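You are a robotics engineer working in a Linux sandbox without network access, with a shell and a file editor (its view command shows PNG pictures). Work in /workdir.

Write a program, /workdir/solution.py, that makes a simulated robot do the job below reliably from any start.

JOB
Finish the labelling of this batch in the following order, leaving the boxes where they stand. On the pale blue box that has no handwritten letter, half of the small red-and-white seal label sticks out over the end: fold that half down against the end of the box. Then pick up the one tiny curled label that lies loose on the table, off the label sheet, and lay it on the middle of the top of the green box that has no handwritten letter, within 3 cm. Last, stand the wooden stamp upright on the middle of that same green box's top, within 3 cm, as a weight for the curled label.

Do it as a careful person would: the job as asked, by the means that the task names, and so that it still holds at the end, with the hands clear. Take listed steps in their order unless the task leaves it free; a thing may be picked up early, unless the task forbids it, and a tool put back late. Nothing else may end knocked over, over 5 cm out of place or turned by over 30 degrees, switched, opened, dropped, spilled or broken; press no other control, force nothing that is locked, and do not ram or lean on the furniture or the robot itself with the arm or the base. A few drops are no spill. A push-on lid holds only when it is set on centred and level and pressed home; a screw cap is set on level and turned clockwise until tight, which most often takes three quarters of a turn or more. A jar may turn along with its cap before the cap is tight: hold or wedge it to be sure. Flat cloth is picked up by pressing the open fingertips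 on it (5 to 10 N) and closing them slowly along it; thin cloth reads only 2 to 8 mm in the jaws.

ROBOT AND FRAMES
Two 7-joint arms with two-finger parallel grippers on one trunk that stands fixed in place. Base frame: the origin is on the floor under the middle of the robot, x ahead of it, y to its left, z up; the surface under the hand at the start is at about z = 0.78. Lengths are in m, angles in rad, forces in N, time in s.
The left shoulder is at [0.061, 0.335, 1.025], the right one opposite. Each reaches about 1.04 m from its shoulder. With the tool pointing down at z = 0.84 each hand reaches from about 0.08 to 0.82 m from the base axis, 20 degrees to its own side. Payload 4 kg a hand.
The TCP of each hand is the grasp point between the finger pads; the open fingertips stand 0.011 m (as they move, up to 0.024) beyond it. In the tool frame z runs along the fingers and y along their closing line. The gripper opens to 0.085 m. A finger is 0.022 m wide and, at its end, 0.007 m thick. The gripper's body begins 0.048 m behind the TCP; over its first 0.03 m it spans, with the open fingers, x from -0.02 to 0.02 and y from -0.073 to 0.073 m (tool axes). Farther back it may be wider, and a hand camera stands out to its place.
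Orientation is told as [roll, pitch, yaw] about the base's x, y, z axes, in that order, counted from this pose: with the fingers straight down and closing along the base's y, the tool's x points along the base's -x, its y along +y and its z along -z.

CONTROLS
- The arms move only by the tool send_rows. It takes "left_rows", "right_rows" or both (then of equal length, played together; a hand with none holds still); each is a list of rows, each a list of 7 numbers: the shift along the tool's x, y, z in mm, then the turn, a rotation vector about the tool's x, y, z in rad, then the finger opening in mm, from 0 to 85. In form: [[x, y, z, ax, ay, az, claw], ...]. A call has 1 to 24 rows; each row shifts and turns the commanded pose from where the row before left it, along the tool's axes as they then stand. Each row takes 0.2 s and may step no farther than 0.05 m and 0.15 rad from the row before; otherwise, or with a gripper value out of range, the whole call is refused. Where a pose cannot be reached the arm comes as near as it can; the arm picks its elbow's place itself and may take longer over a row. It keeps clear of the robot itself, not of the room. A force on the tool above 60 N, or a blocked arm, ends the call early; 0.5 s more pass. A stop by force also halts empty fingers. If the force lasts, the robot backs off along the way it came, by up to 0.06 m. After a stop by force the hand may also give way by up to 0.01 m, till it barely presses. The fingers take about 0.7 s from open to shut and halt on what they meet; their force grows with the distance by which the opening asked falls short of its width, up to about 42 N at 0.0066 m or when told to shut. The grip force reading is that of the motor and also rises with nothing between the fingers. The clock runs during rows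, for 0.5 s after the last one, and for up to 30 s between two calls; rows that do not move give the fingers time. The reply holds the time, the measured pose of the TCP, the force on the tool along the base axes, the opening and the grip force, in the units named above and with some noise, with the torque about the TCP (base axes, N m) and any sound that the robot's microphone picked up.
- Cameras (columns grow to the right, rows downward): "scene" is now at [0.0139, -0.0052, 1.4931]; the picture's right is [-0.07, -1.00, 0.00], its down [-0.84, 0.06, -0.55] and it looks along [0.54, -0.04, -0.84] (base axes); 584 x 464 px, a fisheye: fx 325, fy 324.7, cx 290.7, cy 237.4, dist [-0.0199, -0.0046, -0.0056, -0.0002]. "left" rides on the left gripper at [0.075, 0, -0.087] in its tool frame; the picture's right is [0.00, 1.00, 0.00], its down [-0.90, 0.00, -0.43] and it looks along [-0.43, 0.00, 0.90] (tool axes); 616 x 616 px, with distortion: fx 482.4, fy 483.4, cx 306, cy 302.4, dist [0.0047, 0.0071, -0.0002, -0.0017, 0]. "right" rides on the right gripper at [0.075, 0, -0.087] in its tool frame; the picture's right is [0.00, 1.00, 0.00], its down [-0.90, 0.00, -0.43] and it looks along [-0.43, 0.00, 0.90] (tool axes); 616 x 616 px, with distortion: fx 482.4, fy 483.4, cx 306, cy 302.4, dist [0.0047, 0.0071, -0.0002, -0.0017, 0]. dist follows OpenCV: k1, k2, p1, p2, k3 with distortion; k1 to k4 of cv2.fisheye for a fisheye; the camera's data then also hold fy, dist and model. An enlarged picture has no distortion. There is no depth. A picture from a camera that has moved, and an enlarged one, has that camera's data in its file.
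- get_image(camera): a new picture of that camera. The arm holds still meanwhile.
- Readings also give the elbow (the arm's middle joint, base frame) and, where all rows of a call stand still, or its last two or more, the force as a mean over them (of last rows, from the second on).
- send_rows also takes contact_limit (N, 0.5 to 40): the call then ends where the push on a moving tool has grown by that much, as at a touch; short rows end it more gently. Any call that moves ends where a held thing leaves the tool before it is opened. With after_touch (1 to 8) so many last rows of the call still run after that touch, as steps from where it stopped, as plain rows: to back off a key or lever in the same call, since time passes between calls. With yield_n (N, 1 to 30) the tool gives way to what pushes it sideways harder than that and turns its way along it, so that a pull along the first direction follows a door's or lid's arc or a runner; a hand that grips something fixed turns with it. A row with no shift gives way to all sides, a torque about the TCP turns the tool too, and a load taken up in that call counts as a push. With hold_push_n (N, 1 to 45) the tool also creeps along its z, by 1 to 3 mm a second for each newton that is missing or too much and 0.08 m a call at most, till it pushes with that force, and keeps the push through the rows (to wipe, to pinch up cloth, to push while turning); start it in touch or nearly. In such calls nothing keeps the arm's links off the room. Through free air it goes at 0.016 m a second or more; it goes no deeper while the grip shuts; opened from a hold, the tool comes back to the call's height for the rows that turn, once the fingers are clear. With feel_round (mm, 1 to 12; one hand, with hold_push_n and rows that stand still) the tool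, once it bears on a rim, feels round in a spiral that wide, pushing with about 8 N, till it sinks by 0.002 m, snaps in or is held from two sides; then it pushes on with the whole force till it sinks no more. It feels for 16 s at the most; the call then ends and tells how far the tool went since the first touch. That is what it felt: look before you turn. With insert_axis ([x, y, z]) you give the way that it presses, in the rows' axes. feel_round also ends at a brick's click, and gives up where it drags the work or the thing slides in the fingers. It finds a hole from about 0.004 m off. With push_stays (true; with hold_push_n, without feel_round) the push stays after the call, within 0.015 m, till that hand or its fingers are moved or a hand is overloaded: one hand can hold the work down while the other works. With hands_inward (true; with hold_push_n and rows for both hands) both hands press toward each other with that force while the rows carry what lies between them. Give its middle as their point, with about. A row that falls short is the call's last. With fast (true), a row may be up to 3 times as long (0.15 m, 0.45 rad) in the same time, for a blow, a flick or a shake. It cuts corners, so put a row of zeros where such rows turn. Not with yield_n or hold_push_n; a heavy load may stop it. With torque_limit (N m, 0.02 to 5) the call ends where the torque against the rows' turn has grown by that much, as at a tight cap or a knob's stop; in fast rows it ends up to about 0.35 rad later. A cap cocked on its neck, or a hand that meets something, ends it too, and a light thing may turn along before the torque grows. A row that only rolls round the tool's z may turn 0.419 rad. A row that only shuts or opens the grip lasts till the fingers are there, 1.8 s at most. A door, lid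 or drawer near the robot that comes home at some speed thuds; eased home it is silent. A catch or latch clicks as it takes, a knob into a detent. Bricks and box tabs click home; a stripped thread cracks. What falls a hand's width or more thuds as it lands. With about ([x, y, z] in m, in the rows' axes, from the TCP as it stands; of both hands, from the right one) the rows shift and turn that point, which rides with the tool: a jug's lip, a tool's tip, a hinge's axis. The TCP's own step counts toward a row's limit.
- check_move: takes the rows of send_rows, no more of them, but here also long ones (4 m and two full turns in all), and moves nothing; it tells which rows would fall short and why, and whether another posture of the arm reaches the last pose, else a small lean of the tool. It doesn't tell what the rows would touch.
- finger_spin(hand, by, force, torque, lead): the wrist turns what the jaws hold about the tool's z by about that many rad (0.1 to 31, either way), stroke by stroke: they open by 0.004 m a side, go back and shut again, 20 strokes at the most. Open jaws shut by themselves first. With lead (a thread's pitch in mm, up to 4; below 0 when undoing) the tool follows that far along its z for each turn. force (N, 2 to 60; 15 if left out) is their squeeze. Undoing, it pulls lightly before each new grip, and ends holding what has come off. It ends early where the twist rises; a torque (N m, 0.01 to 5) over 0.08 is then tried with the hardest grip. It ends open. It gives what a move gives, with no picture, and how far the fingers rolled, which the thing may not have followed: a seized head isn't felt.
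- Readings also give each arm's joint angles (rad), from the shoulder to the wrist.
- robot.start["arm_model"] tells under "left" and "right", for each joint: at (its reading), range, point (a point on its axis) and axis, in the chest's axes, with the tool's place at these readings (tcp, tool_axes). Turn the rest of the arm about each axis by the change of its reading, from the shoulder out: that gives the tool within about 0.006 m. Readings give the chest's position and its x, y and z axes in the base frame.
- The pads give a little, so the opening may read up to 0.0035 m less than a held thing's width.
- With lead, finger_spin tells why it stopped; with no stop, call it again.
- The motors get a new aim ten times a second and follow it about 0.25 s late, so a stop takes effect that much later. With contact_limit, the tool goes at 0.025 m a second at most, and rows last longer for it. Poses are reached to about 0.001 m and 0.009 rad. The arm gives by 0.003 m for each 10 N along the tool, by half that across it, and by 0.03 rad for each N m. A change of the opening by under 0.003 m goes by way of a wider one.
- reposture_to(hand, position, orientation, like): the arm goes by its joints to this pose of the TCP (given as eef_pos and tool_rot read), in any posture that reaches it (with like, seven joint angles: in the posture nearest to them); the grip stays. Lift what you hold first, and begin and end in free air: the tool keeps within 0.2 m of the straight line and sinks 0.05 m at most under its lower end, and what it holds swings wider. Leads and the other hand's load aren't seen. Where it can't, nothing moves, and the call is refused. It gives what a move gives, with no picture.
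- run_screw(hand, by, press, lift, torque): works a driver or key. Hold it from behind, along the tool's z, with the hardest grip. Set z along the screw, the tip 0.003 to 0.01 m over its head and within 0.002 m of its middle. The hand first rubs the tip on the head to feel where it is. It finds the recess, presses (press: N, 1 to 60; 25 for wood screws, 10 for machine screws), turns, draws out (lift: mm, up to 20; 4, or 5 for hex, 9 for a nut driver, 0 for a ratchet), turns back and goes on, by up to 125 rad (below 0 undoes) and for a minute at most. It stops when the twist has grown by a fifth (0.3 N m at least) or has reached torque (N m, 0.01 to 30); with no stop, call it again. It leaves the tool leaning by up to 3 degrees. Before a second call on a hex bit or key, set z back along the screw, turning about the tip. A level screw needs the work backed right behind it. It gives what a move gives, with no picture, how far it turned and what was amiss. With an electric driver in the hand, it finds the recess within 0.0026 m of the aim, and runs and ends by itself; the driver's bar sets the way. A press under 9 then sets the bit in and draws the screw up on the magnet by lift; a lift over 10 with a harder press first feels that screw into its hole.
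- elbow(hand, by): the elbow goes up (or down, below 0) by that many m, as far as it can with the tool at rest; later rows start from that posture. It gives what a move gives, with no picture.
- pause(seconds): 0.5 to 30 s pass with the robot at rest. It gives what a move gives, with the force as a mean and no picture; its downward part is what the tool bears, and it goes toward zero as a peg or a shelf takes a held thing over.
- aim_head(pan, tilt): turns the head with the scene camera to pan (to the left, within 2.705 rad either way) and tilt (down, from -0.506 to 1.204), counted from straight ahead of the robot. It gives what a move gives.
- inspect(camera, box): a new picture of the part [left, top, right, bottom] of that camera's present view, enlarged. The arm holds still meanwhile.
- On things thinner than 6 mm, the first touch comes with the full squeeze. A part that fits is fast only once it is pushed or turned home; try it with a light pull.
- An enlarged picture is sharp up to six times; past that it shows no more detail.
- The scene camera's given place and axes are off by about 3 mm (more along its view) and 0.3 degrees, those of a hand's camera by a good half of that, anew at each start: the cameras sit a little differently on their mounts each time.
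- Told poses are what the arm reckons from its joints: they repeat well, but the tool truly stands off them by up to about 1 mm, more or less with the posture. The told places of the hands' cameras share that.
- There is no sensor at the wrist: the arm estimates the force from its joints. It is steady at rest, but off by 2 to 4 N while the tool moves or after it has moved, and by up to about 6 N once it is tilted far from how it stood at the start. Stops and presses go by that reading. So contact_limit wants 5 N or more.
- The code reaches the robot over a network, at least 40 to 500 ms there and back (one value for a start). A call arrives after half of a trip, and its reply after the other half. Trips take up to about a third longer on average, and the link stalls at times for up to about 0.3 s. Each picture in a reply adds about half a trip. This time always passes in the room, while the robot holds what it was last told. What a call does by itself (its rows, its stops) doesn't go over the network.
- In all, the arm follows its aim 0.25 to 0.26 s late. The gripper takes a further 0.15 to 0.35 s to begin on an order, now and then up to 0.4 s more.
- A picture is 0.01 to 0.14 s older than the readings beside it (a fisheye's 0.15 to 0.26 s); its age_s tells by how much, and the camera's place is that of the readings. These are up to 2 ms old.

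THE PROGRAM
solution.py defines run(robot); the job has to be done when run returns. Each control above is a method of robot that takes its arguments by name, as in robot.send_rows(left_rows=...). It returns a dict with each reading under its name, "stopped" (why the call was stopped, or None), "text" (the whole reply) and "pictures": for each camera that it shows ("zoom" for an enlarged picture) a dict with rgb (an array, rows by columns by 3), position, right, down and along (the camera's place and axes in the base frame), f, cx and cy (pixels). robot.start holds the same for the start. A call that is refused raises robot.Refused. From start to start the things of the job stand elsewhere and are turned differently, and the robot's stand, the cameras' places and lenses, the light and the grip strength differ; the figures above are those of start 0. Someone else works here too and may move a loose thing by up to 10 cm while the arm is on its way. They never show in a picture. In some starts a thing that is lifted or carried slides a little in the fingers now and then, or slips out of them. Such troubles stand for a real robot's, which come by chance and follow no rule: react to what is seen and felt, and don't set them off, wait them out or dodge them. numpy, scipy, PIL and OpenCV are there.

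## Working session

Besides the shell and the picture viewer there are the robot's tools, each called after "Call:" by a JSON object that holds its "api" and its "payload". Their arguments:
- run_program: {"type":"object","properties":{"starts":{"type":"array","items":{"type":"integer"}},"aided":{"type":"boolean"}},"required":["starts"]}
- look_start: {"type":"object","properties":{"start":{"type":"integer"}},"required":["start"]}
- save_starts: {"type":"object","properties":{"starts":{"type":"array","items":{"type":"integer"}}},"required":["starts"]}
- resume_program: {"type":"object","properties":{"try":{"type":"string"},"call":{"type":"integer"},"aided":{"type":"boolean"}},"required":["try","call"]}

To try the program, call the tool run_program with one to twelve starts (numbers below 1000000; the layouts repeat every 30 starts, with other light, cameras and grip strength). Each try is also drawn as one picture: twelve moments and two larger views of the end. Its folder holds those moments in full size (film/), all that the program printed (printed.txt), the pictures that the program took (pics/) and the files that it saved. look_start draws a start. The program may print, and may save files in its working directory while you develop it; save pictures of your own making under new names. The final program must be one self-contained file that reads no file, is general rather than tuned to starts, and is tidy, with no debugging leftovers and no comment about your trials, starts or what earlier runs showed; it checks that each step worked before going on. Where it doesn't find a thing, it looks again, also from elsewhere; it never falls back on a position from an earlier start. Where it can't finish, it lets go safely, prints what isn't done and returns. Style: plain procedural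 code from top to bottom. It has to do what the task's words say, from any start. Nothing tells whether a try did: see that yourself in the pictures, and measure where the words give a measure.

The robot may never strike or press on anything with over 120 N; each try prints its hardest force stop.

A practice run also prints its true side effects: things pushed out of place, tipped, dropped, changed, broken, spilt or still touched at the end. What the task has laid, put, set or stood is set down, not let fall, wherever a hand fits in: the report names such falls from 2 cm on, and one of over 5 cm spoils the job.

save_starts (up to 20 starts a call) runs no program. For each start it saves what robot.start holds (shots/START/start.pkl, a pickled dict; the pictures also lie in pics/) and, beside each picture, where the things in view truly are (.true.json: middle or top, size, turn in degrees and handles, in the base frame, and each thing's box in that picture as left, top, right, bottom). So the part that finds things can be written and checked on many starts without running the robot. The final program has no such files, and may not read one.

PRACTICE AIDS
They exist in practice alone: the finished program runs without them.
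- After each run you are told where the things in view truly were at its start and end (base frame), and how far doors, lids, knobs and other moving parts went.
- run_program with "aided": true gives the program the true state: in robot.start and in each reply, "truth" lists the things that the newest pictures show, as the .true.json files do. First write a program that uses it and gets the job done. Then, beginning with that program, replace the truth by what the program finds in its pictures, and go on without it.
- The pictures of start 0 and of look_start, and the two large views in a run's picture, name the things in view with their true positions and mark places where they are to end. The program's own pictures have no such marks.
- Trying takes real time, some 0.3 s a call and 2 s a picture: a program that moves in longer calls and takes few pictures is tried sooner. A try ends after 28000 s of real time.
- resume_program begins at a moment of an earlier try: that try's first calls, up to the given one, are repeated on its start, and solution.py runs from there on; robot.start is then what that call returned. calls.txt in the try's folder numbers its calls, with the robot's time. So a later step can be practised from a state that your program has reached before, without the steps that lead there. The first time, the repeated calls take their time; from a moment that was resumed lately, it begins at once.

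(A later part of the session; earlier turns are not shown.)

View /workdir/v/scene0.png

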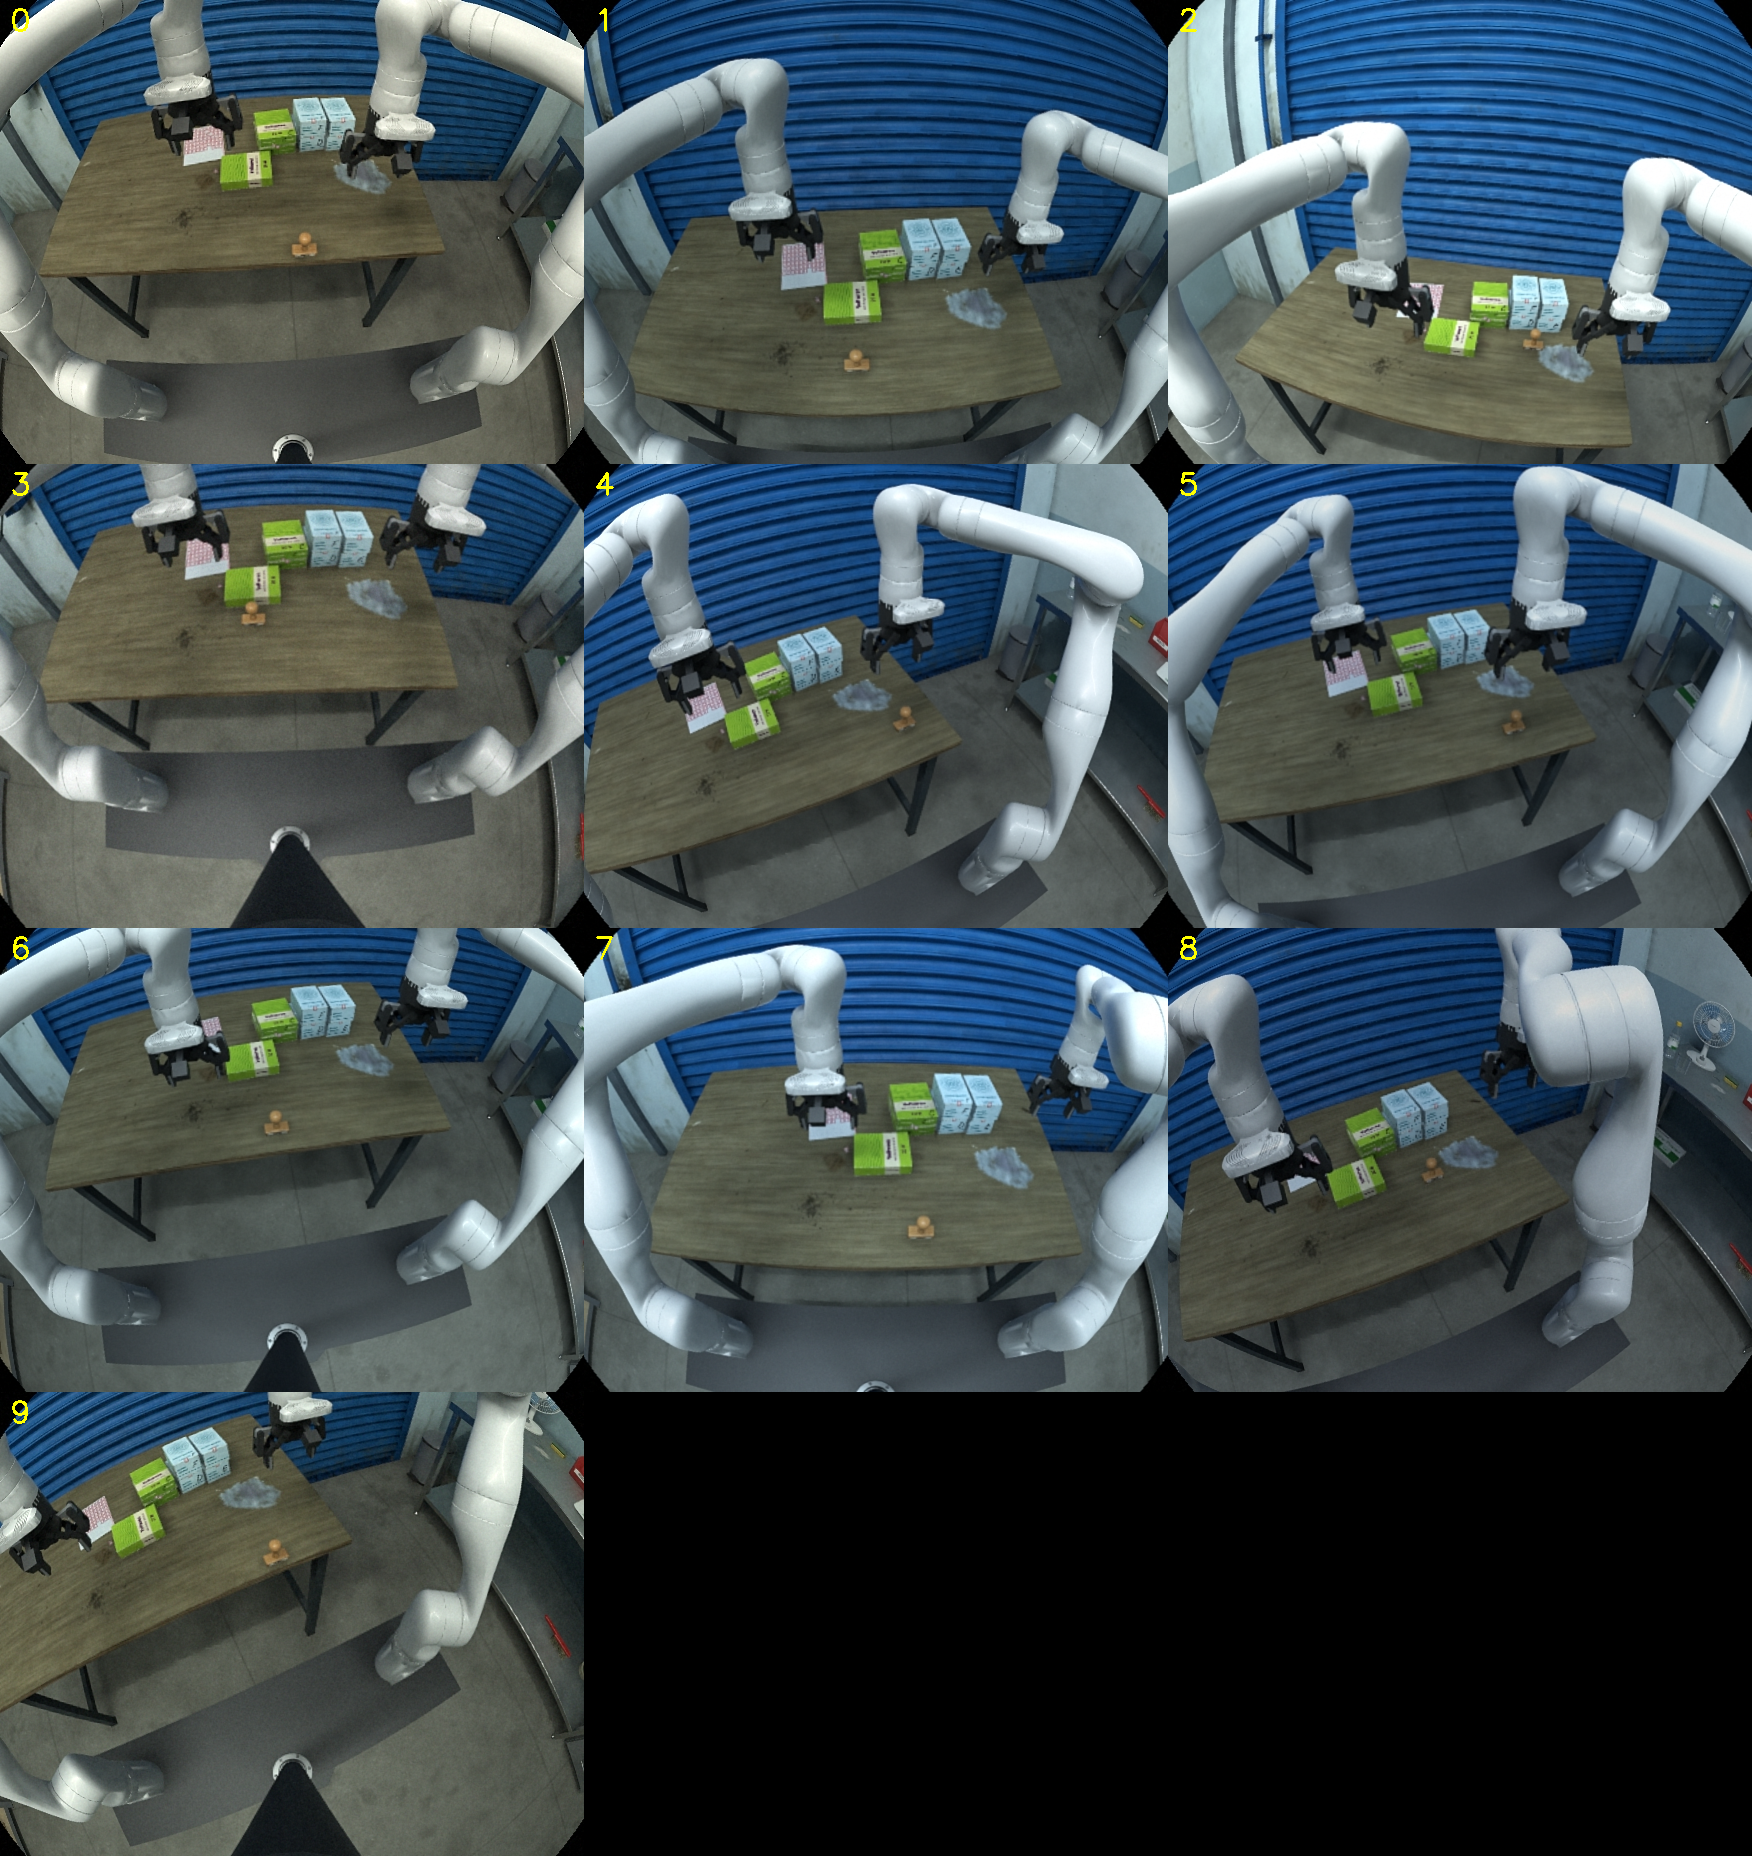

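```bash
cd /workdir; cat > /tmp/t.py <<'E'
import json,pickle
allth={}
for s in range(30):
    th={}
    for c in ['scene','left','right']:
        for t in json.load(open(f'shots/{s}/pics/000_{c}.true.json'))['things']:
            th.setdefault(t['name'],t)
    d=pickle.load(open(f'shots/{s}/start.pkl','rb'))
    g=th['face of the half-sealed charger box']
    print(s, 'green',g['top'],g['yaw'],'stamp',th['rubber stamp']['centre'],th['rubber stamp']['yaw'],'lab',th['curled stray label']['centre'],th['curled stray label']['yaw'],'seal',th.get('seal end of the loosely sealed speaker box',{}).get('centre'), d['left_eef_pos'],d['right_eef_pos'])
    for n,t in th.items():
        t=dict(t); t.pop('box',0)
        for k in ('centre','top','pivot'):
            if k in t: t[k]=[round(t[k][0]-g['top'][0],3),round(t[k][1]-g['top'][1],3),t[k][2]]
        t.pop('handles',0)
        allth.setdefault(n,t)
for n,t in allth.items(): print(t)
E
python3 /tmp/t.py
```

```text
0 green [0.716, 0.08, 0.816] 2.0 stamp [0.428, -0.067, 0.819] -90.0 lab [0.738, 0.179, 0.78] 115.0 seal None [0.4443, 0.1163, 1.1348] [0.4179, -0.1917, 1.0713]
1 green [0.566, 0.03, 0.816] 2.0 stamp [0.377, 0.02, 0.819] -90.0 lab [0.588, 0.128, 0.78] 115.0 seal [0.657, -0.271, 0.907] [0.4392, 0.1359, 1.116] [0.4487, -0.3061, 1.0405]
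2 green [0.716, 0.18, 0.816] 2.0 stamp [0.732, -0.07, 0.819] -90.0 lab [0.738, 0.279, 0.78] 115.0 seal [0.807, -0.121, 0.907] [0.4067, 0.2154, 1.1329] [0.4289, -0.1666, 1.1119]
3 green [0.616, 0.08, 0.816] 2.0 stamp [0.502, 0.075, 0.819] -90.0 lab [0.638, 0.178, 0.78] 115.0 seal [0.707, -0.221, 0.907] [0.4317, 0.1581, 1.0935] [0.3954, -0.2352, 1.1064]
4 green [0.716, 0.03, 0.816] 2.0 stamp [0.522, -0.383, 0.819] -90.0 lab [0.738, 0.128, 0.78] 115.0 seal [0.807, -0.271, 0.907] [0.4568, 0.0556, 1.148] [0.452, -0.3015, 1.0983]
5 green [0.716, -0.02, 0.816] 2.0 stamp [0.501, -0.324, 0.819] -90.0 lab [0.738, 0.078, 0.78] 115.0 seal [0.807, -0.321, 0.907] [0.5411, 0.048, 1.0886] [0.3863, -0.2497, 1.1314]
6 green [0.716, -0.02, 0.816] 2.0 stamp [0.462, -0.06, 0.819] -90.0 lab [0.738, 0.078, 0.78] 115.0 seal [0.807, -0.321, 0.907] [0.4502, 0.0935, 1.038] [0.4373, -0.3225, 1.0872]
7 green [0.566, -0.02, 0.816] 2.0 stamp [0.335, -0.109, 0.819] -90.0 lab [0.588, 0.079, 0.78] 115.0 seal [0.657, -0.321, 0.907] [0.4514, 0.088, 1.0395] [0.4897, -0.3924, 1.0498]
8 green [0.666, -0.02, 0.816] 2.0 stamp [0.596, -0.236, 0.819] -90.0 lab [0.688, 0.078, 0.78] 115.0 seal [0.757, -0.321, 0.907] [0.3695, 0.0726, 1.135] [0.4556, -0.3739, 1.1426]
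9 green [0.716, 0.13, 0.816] 2.0 stamp [0.429, -0.193, 0.819] -90.0 lab [0.738, 0.228, 0.78] 115.0 seal None [0.4127, 0.2023, 1.1146] [0.4777, -0.2598, 1.0575]
10 green [0.716, 0.03, 0.816] 2.0 stamp [0.757, -0.223, 0.819] -90.0 lab [0.738, 0.128, 0.78] 115.0 seal [0.807, -0.271, 0.907] [0.4388, 0.1383, 1.1253] [0.4828, -0.2494, 1.0683]
11 green [0.716, 0.13, 0.816] 2.0 stamp [0.428, -0.078, 0.819] -90.0 lab [0.738, 0.229, 0.78] 115.0 seal None [0.4832, 0.2485, 1.0458] [0.4014, -0.2248, 1.111]
12 green [0.616, 0.03, 0.816] 2.0 stamp [0.474, -0.236, 0.819] -90.0 lab [0.638, 0.128, 0.78] 115.0 seal None [0.4412, 0.1291, 1.1112] [0.2606, -0.6133, 1.1091]
13 green [0.716, 0.08, 0.816] 2.0 stamp [0.478, -0.292, 0.819] -90.0 lab [0.738, 0.178, 0.78] 115.0 seal [0.807, -0.221, 0.907] [0.4448, 0.1128, 1.0708] [0.4597, -0.2905, 1.0784]
14 green [0.616, 0.08, 0.816] 2.0 stamp [0.49, 0.091, 0.819] -90.0 lab [0.638, 0.178, 0.78] 115.0 seal [0.707, -0.221, 0.907] [0.4427, 0.1234, 1.0876] [0.398, -0.2305, 1.1201]
15 green [0.716, 0.08, 0.816] 2.0 stamp [0.438, 0.026, 0.819] -90.0 lab [0.738, 0.179, 0.78] 115.0 seal [0.807, -0.221, 0.907] [0.4268, 0.1706, 1.1397] [0.417, -0.1933, 1.1236]
16 green [0.616, 0.03, 0.816] 2.0 stamp [0.61, -0.116, 0.819] -90.0 lab [0.638, 0.128, 0.78] 115.0 seal [0.707, -0.271, 0.907] [0.4456, 0.1162, 1.0937] [0.4748, -0.2643, 1.0538]
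17 green [0.566, 0.03, 0.816] 2.0 stamp [0.528, -0.227, 0.819] -90.0 lab [0.588, 0.128, 0.78] 115.0 seal [0.657, -0.271, 0.907] [0.4405, 0.1301, 1.0732] [0.4463, -0.3095, 1.1]
18 green [0.616, -0.02, 0.816] 2.0 stamp [0.517, -0.154, 0.819] -90.0 lab [0.638, 0.078, 0.78] 115.0 seal [0.707, -0.321, 0.907] [0.5394, 0.0633, 1.079] [0.4132, -0.3532, 1.1402]
19 green [0.616, 0.13, 0.816] 2.0 stamp [0.406, 0.07, 0.819] -90.0 lab [0.638, 0.228, 0.78] 115.0 seal [0.707, -0.171, 0.907] [0.4229, 0.1803, 1.1325] [0.4828, -0.2503, 1.0455]
20 green [0.566, 0.18, 0.816] 2.0 stamp [0.532, 0.014, 0.819] -90.0 lab [0.588, 0.278, 0.78] 115.0 seal None [0.4146, 0.1994, 1.1243] [0.3273, -0.5533, 1.0855]
21 green [0.716, 0.08, 0.816] 2.0 stamp [0.647, -0.148, 0.819] -90.0 lab [0.738, 0.178, 0.78] 115.0 seal [0.807, -0.221, 0.907] [0.4463, 0.114, 1.0709] [0.4092, -0.2084, 1.1018]
22 green [0.616, 0.18, 0.816] 2.0 stamp [0.435, 0.018, 0.819] -90.0 lab [0.638, 0.279, 0.78] 115.0 seal [0.707, -0.121, 0.907] [0.4251, 0.1753, 1.1362] [0.4302, -0.1627, 1.0908]
23 green [0.666, 0.13, 0.816] 2.0 stamp [0.495, -0.117, 0.819] -90.0 lab [0.688, 0.228, 0.78] 115.0 seal [0.757, -0.171, 0.907] [0.4424, 0.1258, 1.1027] [0.4094, -0.2096, 1.0905]
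24 green [0.566, 0.18, 0.816] 2.0 stamp [0.372, 0.154, 0.819] -90.0 lab [0.588, 0.278, 0.78] 115.0 seal [0.657, -0.121, 0.907] [0.4629, 0.285, 1.0561] [0.4324, -0.1559, 1.121]
25 green [0.716, 0.08, 0.816] 2.0 stamp [0.728, -0.134, 0.819] -90.0 lab [0.738, 0.178, 0.78] 115.0 seal None [0.4409, 0.1302, 1.0666] [0.4833, -0.2486, 1.0494]
26 green [0.616, 0.03, 0.816] 2.0 stamp [0.358, -0.184, 0.819] -90.0 lab [0.638, 0.128, 0.78] 115.0 seal [0.707, -0.271, 0.907] [0.4408, 0.1304, 1.1238] [0.3952, -0.2336, 1.1175]
27 green [0.716, 0.03, 0.816] 2.0 stamp [0.569, -0.231, 0.819] -90.0 lab [0.738, 0.129, 0.78] 115.0 seal [0.807, -0.271, 0.907] [0.371, 0.0611, 1.1439] [0.4969, -0.3822, 1.0526]
28 green [0.716, 0.08, 0.816] 2.0 stamp [0.766, -0.24, 0.819] -90.0 lab [0.738, 0.178, 0.78] 115.0 seal [0.807, -0.221, 0.907] [0.4438, 0.1195, 1.076] [0.3999, -0.2261, 1.1158]
29 green [0.616, 0.03, 0.816] 2.0 stamp [0.414, -0.189, 0.819] -90.0 lab [0.638, 0.128, 0.78] 115.0 seal [0.707, -0.271, 0.907] [0.4408, 0.1303, 1.1061] [0.4248, -0.3395, 1.1152]
{'name': 'curled stray label', 'centre': [0.022, 0.099, 0.78], 'size': [0.012, 0.009, 0.0], 'yaw': 115.0, 'tilt': 0, 'foot_top_z': [0.78, 0.78]}
{'name': 'face of the half-sealed charger box', 'top': [0.0, 0.0, 0.816], 'size': [0.109, 0.143], 'yaw': 2.0}
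{'name': 'rubber stamp', 'centre': [-0.288, -0.147, 0.819], 'size': [0.062, 0.032, 0.078], 'yaw': -90.0, 'tilt': 0, 'foot_top_z': [0.78, 0.858]}
{'name': 'half-sealed charger box', 'centre': [0.0, 0.0, 0.798], 'size': [0.117, 0.151, 0.035], 'yaw': 2.0, 'tilt': 0, 'foot_top_z': [0.78, 0.816]}
{'name': 'flap of the loosely sealed speaker box', 'centre': [0.091, -0.302, 0.874], 'moves': 'turns', 'axis': [0.09, -1.0, 0.0], 'pivot': [0.09, -0.302, 0.842], 'now': -0.0, 'shut_open': [0.0, 70.0]}
{'name': 'flap of the sealed speaker box marked f', 'centre': [0.092, -0.211, 0.874], 'moves': 'turns', 'axis': [0.08, -1.0, 0.0], 'pivot': [0.091, -0.211, 0.842], 'now': -0.0, 'shut_open': [0.0, 70.0]}
{'name': 'flap of the half-sealed charger box', 'centre': [0.003, -0.074, 0.797], 'moves': 'turns', 'axis': [-1.0, -0.03, 0.0], 'pivot': [0.003, -0.075, 0.815], 'now': 0.0, 'shut_open': [0.0, 70.0]}
{'name': 'seal end of the loosely sealed speaker box', 'centre': [0.091, -0.301, 0.907], 'moves': 'turns', 'axis': [-0.09, 1.0, 0.0], 'pivot': [0.09, -0.301, 0.903], 'now': 22.0, 'shut_open': [0.0, 90.0]}
{'name': 'seal label', 'centre': [0.089, -0.301, 0.899], 'size': [0.012, 0.009, 0.0], 'yaw': 95.0, 'tilt': 90, 'foot_top_z': [0.894, 0.903]}
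{'name': 'seal end of the sealed speaker box marked f', 'centre': [0.095, -0.212, 0.903], 'moves': 'turns', 'axis': [-0.08, 1.0, 0.0], 'pivot': [0.091, -0.212, 0.903], 'now': 90.0, 'shut_open': [0.0, 90.0]}
{'name': 'flap of the sealed speaker box marked e', 'centre': [0.092, -0.296, 0.812], 'moves': 'turns', 'axis': [0.1, -0.99, 0.0], 'pivot': [0.092, -0.297, 0.78], 'now': 0.0, 'shut_open': [0.0, 70.0]}
{'name': 'loosely sealed speaker box', 'centre': [0.156, -0.296, 0.872], 'size': [0.083, 0.133, 0.061], 'yaw': -85.0, 'tilt': 0, 'foot_top_z': [0.841, 0.903]}
{'name': 'pocket speaker', 'centre': [0.162, -0.296, 0.867], 'size': [0.068, 0.108, 0.046], 'yaw': -85.0, 'tilt': 0, 'foot_top_z': [0.843, 0.89]}
{'name': 'flap of the sealed speaker box marked d', 'centre': [0.093, -0.21, 0.812], 'moves': 'turns', 'axis': [0.13, -0.99, 0.0], 'pivot': [0.092, -0.21, 0.78], 'now': 0.0, 'shut_open': [0.0, 70.0]}
{'name': 'rear flap of the half-sealed charger box', 'centre': [-0.003, 0.074, 0.796], 'moves': 'turns', 'axis': [1.0, 0.03, 0.0], 'pivot': [-0.003, 0.075, 0.815], 'now': 0.0, 'shut_open': [0.0, 70.0]}
{'name': 'curled stray label end', 'centre': [0.028, 0.101, 0.784], 'moves': 'turns', 'axis': [-0.42, 0.91, 0.0], 'pivot': [0.026, 0.1, 0.78], 'now': -64.0, 'shut_open': [0.0, 90.0]}
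{'name': 'flap of the sealed charger box marked c', 'centre': [0.086, -0.102, 0.832], 'moves': 'turns', 'axis': [-0.11, 0.99, 0.0], 'pivot': [0.085, -0.102, 0.851], 'now': 0.0, 'shut_open': [0.0, 70.0]}
{'name': 'seal end of the sealed charger box marked b', 'centre': [0.085, -0.099, 0.816], 'moves': 'turns', 'axis': [-0.12, 0.99, 0.0], 'pivot': [0.08, -0.099, 0.815], 'now': 90.3, 'shut_open': [0.0, 90.0]}
{'name': 'label sheet', 'centre': [0.09, 0.145, 0.78], 'size': [0.14, 0.033, 0.0], 'yaw': -83.0, 'tilt': 0, 'foot_top_z': [0.78, 0.78]}
{'name': 'flap of the sealed charger box marked b', 'centre': [0.082, -0.099, 0.799], 'moves': 'turns', 'axis': [0.12, -0.99, 0.0], 'pivot': [0.081, -0.099, 0.78], 'now': 0.0, 'shut_open': [0.0, 70.0]}
{'name': 'second strip of backing paper', 'centre': [0.122, 0.149, 0.78], 'moves': 'turns', 'axis': [0.13, -0.99, 0.0], 'pivot': [0.106, 0.147, 0.78], 'now': -4.0, 'shut_open': [0.0, 100.0]}
{'name': 'end of the label in the eighth column of the first', 'centre': [0.138, 0.118, 0.781], 'moves': 'turns', 'axis': [0.13, -0.99, 0.0], 'pivot': [0.142, 0.118, 0.78], 'now': -0.0, 'shut_open': [0.0, 90.0]}
{'name': 'sealed speaker box marked f', 'centre': [0.157, -0.206, 0.872], 'size': [0.083, 0.133, 0.061], 'yaw': -86.0, 'tilt': 0, 'foot_top_z': [0.841, 0.903]}
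{'name': 'sealed speaker box marked e', 'centre': [0.157, -0.29, 0.811], 'size': [0.083, 0.133, 0.061], 'yaw': -84.0, 'tilt': 0, 'foot_top_z': [0.78, 0.841]}
{'name': 'sealed charger box marked c', 'centre': [0.159, -0.093, 0.833], 'size': [0.117, 0.151, 0.035], 'yaw': -84.0, 'tilt': 0, 'foot_top_z': [0.816, 0.851]}
```

```bash
cd /workdir; mkdir -p dev; cat > dev/lib0.py <<'E'
import numpy as np, cv2
from scipy.spatial.transform import Rotation as Rot
DOWN = np.diag([-1., 1., -1.])
def orient(roll=0., pitch=0., yaw=0.):
    return Rot.from_euler('xyz', [roll, pitch, yaw]).as_matrix() @ DOWN
S = {}
def note(r):
    S['r'] = r
    return r
def pose(hand):
    r = S['r']
    return np.array(r[hand + '_eef_pos']), orient(*r[hand + '_tool_rot'])
def make_rows(p, R, p1, R1, claw, step=0.04, turn=0.12):
    rv = Rot.from_matrix(R.T @ R1).as_rotvec()
    n = max(1, int(np.ceil(max(np.linalg.norm(p1 - p) / step, np.linalg.norm(rv) / turn))))
    rows = []
    for i in range(n):
        Ri = R @ Rot.from_rotvec(rv * i / n).as_matrix()
        rows.append([float(v) for v in [*(Ri.T @ (p1 - p) / n * 1000), *(rv / n), claw]])
    return rows
def move(robot, hand, p1, R1, claw, step=0.04, turn=0.12, **kw):
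    p, R = pose(hand)
    rows = make_rows(p, R, np.array(p1, float), R1, claw, step, turn)
    for i in range(0, len(rows), 24):
        r = note(robot.send_rows(**{hand + '_rows': rows[i:i + 24]}, **kw))
        if r['stopped']: break
    p, R = pose(hand)
    print(hand, 't', r['time_s'], 'at', p, 'err mm', np.round((p - p1) * 1000, 1), 'rot err', np.round(Rot.from_matrix(R1.T @ R).as_rotvec(), 3), 'F', r[hand + '_wrist_force'], 'w', r[hand + '_grip_width'], r[hand + '_grip_force'], r['stopped'], list(r['pictures']))
    return r
def project(pic, P):
    d = np.asarray(P, float) - pic['position']
    x, y, z = d @ pic['right'], d @ pic['down'], d @ pic['along']
    if pic.get('model') == 'fisheye':
        r = np.hypot(x, y); th = np.arctan2(r, z); k = pic['dist']
        s = th * (1 + k[0] * th**2 + k[1] * th**4 + k[2] * th**6 + k[3] * th**8) / np.maximum(r, 1e-9)
        a, b = x * s, y * s
    else:
        a, b = x / z, y / z
    return np.stack([pic['cx'] + pic['f'] * a, pic['cy'] + pic.get('fy', pic['f']) * b], -1)
def zoom(robot, cam, P, half):
    pic = robot.get_image(camera=cam)['pictures'][cam]
    u, v = project(pic, P)
    r = robot.inspect(camera=cam, box=[int(u - half), int(v - half), int(u + half), int(v + half)])
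    z = r['pictures']['zoom']
    print('zoom', {k: (v if k != 'rgb' else v.shape) for k, v in z.items()})
    return r
def thing(r, name):
    for t in r['truth'] if isinstance(r['truth'], list) else r['truth']['things']:
        if t['name'] == name: return t
E
cat > dev/e1.py <<'E'
def run(robot):
    r = note(robot.start)
    g = np.array(thing(r, 'face of the half-sealed charger box')['top'])
    lab = np.array(thing(r, 'curled stray label')['centre'])
    seal = np.array([g[0] + .09, g[1] - .301, .903])
    st = np.array(thing(r, 'rubber stamp')['centre'])
    r = note(robot.aim_head(pan=0., tilt=0.8)); print(r['text']); print(list(r['pictures']))
    zoom(robot, 'scene', seal, 50)
    r = move(robot, 'right', seal + [-.10, 0.04, .10], orient(0, -0.4, 0), 85); print(r['text'])
    zoom(robot, 'right', seal, 60)
    move(robot, 'right', seal + [-.03, 0, .04], orient(0, -0.4, 0), 85)
    zoom(robot, 'right', seal, 60)
    move(robot, 'right', seal + [-.03, 0, .04], orient(0, -0.4, 0), 0)
    robot.get_image(camera='right')
    move(robot, 'right', seal + [-.03, 0, .06], orient(0, -0.4, 0.8), 85)
    zoom(robot, 'right', seal, 60)
    move(robot, 'right', [.4, -.4, 1.1], orient(0, 0, 0), 85)
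    move(robot, 'left', lab + [-.02, 0, .12], orient(0, 0, 0), 85)
    zoom(robot, 'left', lab, 50)
    move(robot, 'left', lab + [0, 0, .08], orient(0, 0, -1.13), 40)
    zoom(robot, 'left', lab, 50)
    move(robot, 'left', lab + [0, 0, .08], orient(0, 0, 0.43), 40)
    zoom(robot, 'left', lab, 50)
    zoom(robot, 'scene', lab, 50)
E
cat dev/lib0.py dev/e1.py > solution.py
```

```text
(no output)
```

Call:
{"api": "run_program", "payload": {"starts": [1], "aided": true}}

```text
start 1: the program ran to its end; ended at 21 s after 26 calls; force stops 0; side effects: none; picture: runs/004_start1/film.png
truly, at the start (base frame, m): seal end of the loosely sealed speaker box middle [0.657, -0.271, 0.907], turned to 22.0 degrees (shut 0.0, open 90.0); curled stray label middle [0.588, 0.128, 0.78], turned 115.0 degrees; face of the half-sealed charger box top [0.566, 0.03, 0.816], turned 2.0 degrees; rubber stamp middle [0.377, 0.02, 0.819], turned -90.0 degrees; seal label middle [0.655, -0.271, 0.899], turned 95.0 degrees; flap of the loosely sealed speaker box middle [0.657, -0.272, 0.874], turned to -0.0 degrees (shut 0.0, open 70.0); seal label middle [0.657, -0.182, 0.899], turned 94.0 degrees; seal end of the sealed speaker box marked f middle [0.661, -0.182, 0.903], turned to 90.0 degrees (shut 0.0, open 90.0); seal label middle [0.657, -0.269, 0.837], turned 96.0 degrees; flap of the sealed speaker box marked f middle [0.658, -0.181, 0.874], turned to -0.0 degrees (shut 0.0, open 70.0); flap of the sealed speaker box marked e middle [0.658, -0.266, 0.812], turned to 0.0 degrees (shut 0.0, open 70.0); seal label middle [0.657, -0.179, 0.837], turned 97.0 degrees; loosely sealed speaker box middle [0.722, -0.266, 0.872], turned -85.0 degrees; pocket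 speaker middle [0.728, -0.266, 0.867], turned -85.0 degrees; flap of the sealed speaker box marked d middle [0.659, -0.18, 0.812], turned to 0.0 degrees (shut 0.0, open 70.0); rear flap of the half-sealed charger box middle [0.563, 0.104, 0.796], turned to 0.0 degrees (shut 0.0, open 70.0)
truly, at the end (base frame, m): seal end of the loosely sealed speaker box middle [0.657, -0.271, 0.907], turned to 22.0 degrees (shut 0.0, open 90.0); curled stray label middle [0.588, 0.128, 0.78], turned 115.0 degrees; face of the half-sealed charger box top [0.566, 0.03, 0.816], turned 2.0 degrees; rubber stamp middle [0.377, 0.02, 0.819], turned -90.0 degrees; rear flap of the half-sealed charger box middle [0.563, 0.104, 0.796], turned to 0.0 degrees (shut 0.0, open 70.0); curled stray label end middle [0.594, 0.131, 0.784], turned to -64.0 degrees (shut 0.0, open 90.0); label sheet middle [0.656, 0.175, 0.78], turned -83.0 degrees; half-sealed charger box middle [0.566, 0.03, 0.798], turned 2.0 degrees; second strip of backing paper middle [0.688, 0.179, 0.78], turned to -4.0 degrees (shut 0.0, open 100.0); end of the label in the eighth column of the first middle [0.704, 0.148, 0.781], turned to -0.0 degrees (shut 0.0, open 90.0); end of the label in the ninth column of the first  middle [0.706, 0.134, 0.781], turned to -0.0 degrees (shut 0.0, open 90.0); end of the label in the tenth column of the first  middle [0.707, 0.121, 0.781], turned to -0.0 degrees (shut 0.0, open 90.0); end of the label in the sixth column of the first  middle [0.701, 0.175, 0.781], turned to -0.0 degrees (shut 0.0, open 90.0); end of the label in the fifth column of the first  middle [0.699, 0.188, 0.781], turned to -0.0 degrees (shut 0.0, open 90.0); label in the eighth column of the first row middle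 [0.713, 0.149, 0.781], turned -83.0 degrees; label in the ninth column of the first row middle [0.715, 0.136, 0.781], turned -83.0 degrees
truly, parts that move: seal end of the loosely sealed speaker box turns from 0 (shut) to 90 (open) degrees: 22 at the start, 22 to 22 on the way, 22 at the end; flap of the loosely sealed speaker box turns from 0 (shut) to 70 (open) degrees: -0 at the start, -0 to -0 on the way, -0 at the end; seal end of the sealed speaker box marked f turns from 0 (shut) to 90 (open) degrees: 90 at the start, 90 to 90 on the way, 90 at the end; flap of the sealed speaker box marked f turns from 0 (shut) to 70 (open) degrees: -0 at the start, -0 to -0 on the way, -0 at the end; flap of the sealed speaker box marked e turns from 0 (shut) to 70 (open) degrees: 0 at the start, 0 to 0 on the way, 0 at the end; flap of the sealed speaker box marked d turns from 0 (shut) to 70 (open) degrees: 0 at the start, 0 to 0 on the way, 0 at the end; rear flap of the half-sealed charger box turns from 0 (shut) to 70 (open) degrees: 0 at the start, 0 to 0 on the way, 0 at the end; curled stray label end turns from 0 (shut) to 90 (open) degrees: -64 at the start, -64 to -64 on the way, -64 at the end
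 err mm [ 1.1  0.4 -0.3] rot err [-0.     0.002  0.002] F [-0.3, 1.5, 0.9] w 0.0851 0.0 None []
zoom {'position': array([ 0.5231, -0.2711,  0.9935]), 'right': array([1.5e-03, 1.0e+00, 5.0e-04]), 'down': array([ 0.6631, -0.0014,  0.7485]), 'along': array([ 0.7485, -0.0008, -0.6631]), 'f': 2475.2, 'cx': 302.6, 'cy': -12.7, 'age_s': 0.038, 'rgb': (616, 616, 3)}
right t 6.4 at [ 0.625  -0.2717  0.9433] err mm [-1.  -0.7  0.3] rot err [-0.002 -0.002 -0.005] F [0.9, 1.0, 0.0] w 0.0 26.5 None []
right t 8.8 at [ 0.6266 -0.2708  0.9639] err mm [0.6 0.2 0.9] rot err [ 0.003 -0.003  0.003] F [0.7, 0.4, 1.7] w 0.0851 0.0 None []
zoom {'position': array([ 0.5539, -0.3448,  1.014 ]), 'right': array([-0.714 ,  0.7001, -0.003 ]), 'down': array([0.4627, 0.475 , 0.7485]), 'along': array([ 0.5254,  0.533 , -0.6631]), 'f': 2480.3, 'cx': 621.0, 'cy': 320.3, 'age_s': 0.04, 'rgb': (616, 616, 3)}
right t 11.4 at [ 0.4006 -0.4005  1.1012] err mm [ 0.6 -0.5  1.2] rot err [ 0.002 -0.    -0.005] F [0.1, -0.4, -0.5] w 0.0851 0.1 None []
left t 13.4 at [0.568  0.1282 0.8989] err mm [ 0.   0.2 -1.1] rot err [-0.     0.003  0.002] F [-0.6, 1.3, 0.5] w 0.0851 0.0 None []
zoom {'position': array([0.4926, 0.129 , 0.9869]), 'right': array([-1.e-04,  1.e+00, -1.e-04]), 'down': array([9.027e-01, 1.000e-04, 4.304e-01]), 'along': array([ 0.4304, -0.    , -0.9027]), 'f': 2972.3, 'cx': 320.0, 'cy': 341.2, 'age_s': 0.03, 'rgb': (616, 616, 3)}
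left t 16.9 at [0.5883 0.1291 0.8618] err mm [0.3 1.1 1.8] rot err [-0.002  0.    -0.039] F [0.0, 1.3, -1.4] w 0.0403 0.0 None []
zoom {'position': array([0.5522, 0.1946, 0.9492]), 'right': array([0.8862, 0.4632, 0.0019]), 'down': array([ 0.417 , -0.7998,  0.4317]), 'along': array([ 0.2015, -0.3817, -0.902 ]), 'f': 2972.3, 'cx': 326.1, 'cy': 378.1, 'age_s': 0.039, 'rgb': (616, 616, 3)}
left t 20.5 at [0.5876 0.1274 0.8603] err mm [-0.4 -0.6  0.3] rot err [-0.    -0.003 -0.003] F [-0.9, 0.6, 0.8] w 0.0403 0.1 None []
zoom {'position': array([0.5188, 0.0964, 0.9478]), 'right': array([-0.4181,  0.9084, -0.001 ]), 'down': array([0.818 , 0.377 , 0.4345]), 'along': array([ 0.3951,  0.1809, -0.9007]), 'f': 2972.3, 'cx': 314.0, 'cy': 378.1, 'age_s': 0.036, 'rgb': (616, 616, 3)}
zoom {'position': array([ 2.4700e-02, -1.0000e-04,  1.5077e+00]), 'right': array([-8.e-04, -1.e+00,  0.e+00]), 'down': array([-7.166e-01,  6.000e-04, -6.975e-01]), 'along': array([ 6.975e-01, -6.000e-04, -7.166e-01]), 'f': 1795.6, 'cx': 559.7, 'cy': 82.1, 'age_s': 0.199, 'rgb': (584, 584, 3)}
```

```bash
cd /workdir; ls runs/004_start1 runs/004_start1/pics; head -c 3000 runs/004_start1/printed.txt; cat runs/004_start1/calls.txt | cut -c1-150 | head -30
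cat > dev/mont.py <<'E'
import sys,cv2,numpy as np,os
out=sys.argv[1]; cols=int(sys.argv[2]); sz=int(sys.argv[3]); fs=sys.argv[4:]
ims=[]
for f in fs:
    im=cv2.imread(f); h,w=im.shape[:2]; s=sz/max(h,w)
    im=cv2.resize(im,None,fx=s,fy=s,interpolation=cv2.INTER_AREA)
    c=np.zeros((sz,sz,3),np.uint8); c[:im.shape[0],:im.shape[1]]=im[:sz,:sz]
    parts=f.split('/')
    cv2.putText(c,(parts[1] if len(parts)>2 else '')+' '+os.path.basename(f)[:-4],(4,14),0,.45,(0,255,255),1)
    ims.append(c)
while len(ims)%cols: ims.append(ims[0]*0)
cv2.imwrite(out,np.vstack([np.hstack(ims[i:i+cols]) for i in range(0,len(ims),cols)]))
E
```

```text
runs/004_start1:
calls.txt
film
film.png
pics
printed.txt
solution.py

runs/004_start1/pics:
000_left.json
000_left.png
000_right.json
000_right.png
000_scene.json
000_scene.png
002_scene.json
002_scene.png
003_zoom.json
003_zoom.png
005_right.json
005_right.png
006_zoom.json
006_zoom.png
008_right.json
008_right.png
009_zoom.json
009_zoom.png
012_right.json
012_right.png
014_right.json
014_right.png
015_zoom.json
015_zoom.png
019_left.json
019_left.png
020_zoom.json
020_zoom.png
022_left.json
022_left.png
023_zoom.json
023_zoom.png
026_left.json
026_left.png
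027_zoom.json
027_zoom.png
028_scene.json
028_scene.png
029_zoom.json
029_zoom.png
time_s: 1.2
left_eef_pos: [0.4392, 0.136, 1.116]
left_tool_rot: [0.0, 0.0, 0.0]
left_wrist_force: [-0.1, 0.9, 0.3]
left_torque: [-0.14, -0.03, 0.0]
left_grip_width: 0.0851
left_grip_force: 0.0
left_joint angles: [0.075, 0.319, -0.579, 1.304, 0.173, 1.567, 2.512]
left_elbow: [0.1891, 0.327, 1.425]
right_eef_pos: [0.4488, -0.306, 1.0405]
right_tool_rot: [0.0, 0.0, 0.0]
right_wrist_force: [0.3, 0.8, -0.6]
right_torque: [-0.12, 0.05, 0.01]
right_grip_width: 0.0851
right_grip_force: 0.1
right_joint angles: [-0.819, 0.564, -1.415, 1.613, 0.562, 1.452, 2.499]
right_elbow: [0.202, -0.4978, 1.384]
chest position: [0.0001, 0.0, 1.0249]
chest axes: [[1.0, 0.0, 0.0], [0.0, 1.0, 0.0], [0.0, 0.0, 1.0]]
head pan, tilt: [0.0, 0.799]
[]
zoom {'position': array([ 2.4700e-02, -1.0000e-04,  1.5077e+00]), 'right': array([-8.e-04, -1.e+00,  0.e+00]), 'down': array([-7.166e-01,  6.000e-04, -6.975e-01]), 'along': array([ 6.975e-01, -6.000e-04, -7.166e-01]), 'f': 1669.4, 'cx': -244.8, 'cy': 357.1, 'age_s': 0.209, 'rgb': (584, 584, 3)}
right t 3.1 at [ 0.5558 -0.231   1.0027] err mm [-0.2  0.  -0.3] rot err [ 0.001 -0.     0.002] F [0.5, 2.4, -1.2] w 0.0851 0.0 None []
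time_s: 3.1
left_eef_pos: [0.4392, 0.136, 1.116]
left_tool_rot: [0.0, 0.0, 0.0]
left_wrist_force: [-0.4, 1.8, 0.9]
left_torque: [-0.25, -0.11, -0.01]
left_grip_width: 0.0851
left_grip_force: 0.0
left_joint angles: [0.075, 0.321, -0.579, 1.304, 0.173, 1.567, 2.512]
left_elbow: [0.1891, 0.327, 1.425]
right_eef_pos: [0.5558, -0.231, 1.0027]
right_tool_rot: [0.0, -0.4, -0.002]
right_wrist_force: [0.5, 2.4, -1.2]
right_torque: [-0.12, 0.01, 0.02]
right_grip_width: 0.0851
right_grip_force: 0.0
right_joint angles: [-0.559, 0.541, -1.225, 1.756, 0.887, 0.983, 2.171]
right_elbow: [0.235, -0.45, 1.3879]
right joints allow a turn about the tool's z of: [6.283, -1.047]
chest position: [0.0001, 0.0, 1.0249]
chest axes: [[1.0, 0.0, 0.0], [0.0, 1.0, 0.0], [0.0, 0.0, 1.0]]
head pan, tilt: [0.0, 0.799]
zoom {'position': array([ 0.4527, -0.231 ,  1.0536]), 'right': array([1.5e-03, 1.0e+00, 1.0e-04]), 'down': array([ 0.663 , -0.0009,  0.7486]), 'along': array([ 0.7486, -0.001 , -0.663 ]), 'f': 2480.3, 'cx': 703.1, 'cy': 94.5, 'age_s': 0.031, 'rgb': (616, 616, 3)}
right t 4.8 at [ 0.6271 -0.2706  0.9427] err mm [ 1.1  0.4 -0.3] rot err [-0.     0.002  0.002] F [-0.3, 1.5, 0.9] w 0.0851 0.0 None []
zoom {'position': array([ 0.5231, -0.2711,  0.9935]), 'right': array([1.5e-03, 1.0e+00, 5.0e-04]), 'down': array([ 0.6631, -0.0014,  0.7485]), 'along': array([ 0.7485, -0.0008, -0.6631]), 'f': 2475.2, 'cx': 302.6, 'cy': -12.7, 'age_s': 0.038, 'rgb': (616, 616, 3)}
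right t 6.4 at [ 0.625  -0.2717  0.9433] err mm [-1.  -0.7  0.3] rot err [-0.002 -0.002 -0.005] F [0.9, 1.0, 0.0] w 0.0 26.5 None []
right t 8.8 at [ 0.6266 -0.2708  0.9639] err mm [0.6 0.2 0.9] rot err [ 0.003 -0.003  0.003] F [0.7, 0.4, 1.7] w 0.0851 0.0 None []
zoom {'position': array([ 0.5539, -0.3448,  1.014 ]), 'right': array([-0.714 ,  0.7001, -0.003 ]), 'down': arra1 1.2 s aim_head
2 1.3 s get_image
3 1.5 s inspect
4 3.1 s send_rows
5 3.3 s get_image
6 3.5 s inspect
7 4.8 s send_rows
8 4.9 s get_image
9 5.1 s inspect
10 6.4 s send_rows
11 6.5 s get_image
12 8.8 s send_rows
13 8.9 s get_image
14 9.1 s inspect
15 11.4 s send_rows
16 13.4 s send_rows
17 13.6 s get_image
18 13.8 s inspect
19 16.9 s send_rows
20 17.0 s get_image
21 17.2 s inspect
22 20.5 s send_rows
23 20.6 s get_image
24 20.8 s inspect
25 21.0 s get_image
26 21.2 s inspect
```

```bash
cd /workdir; P=runs/004_start1/pics; python3 dev/mont.py v/a.png 4 480 $P/003_zoom.png $P/005_right.png $P/006_zoom.png $P/008_right.png $P/009_zoom.png $P/012_right.png $P/014_right.png $P/015_zoom.png;  python3 dev/mont.py v/b.png 4 480 $P/019_left.png $P/020_zoom.png $P/022_left.png $P/023_zoom.png $P/026_left.png $P/027_zoom.png $P/028_scene.png $P/029_zoom.png
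```

```text
(no output)
```

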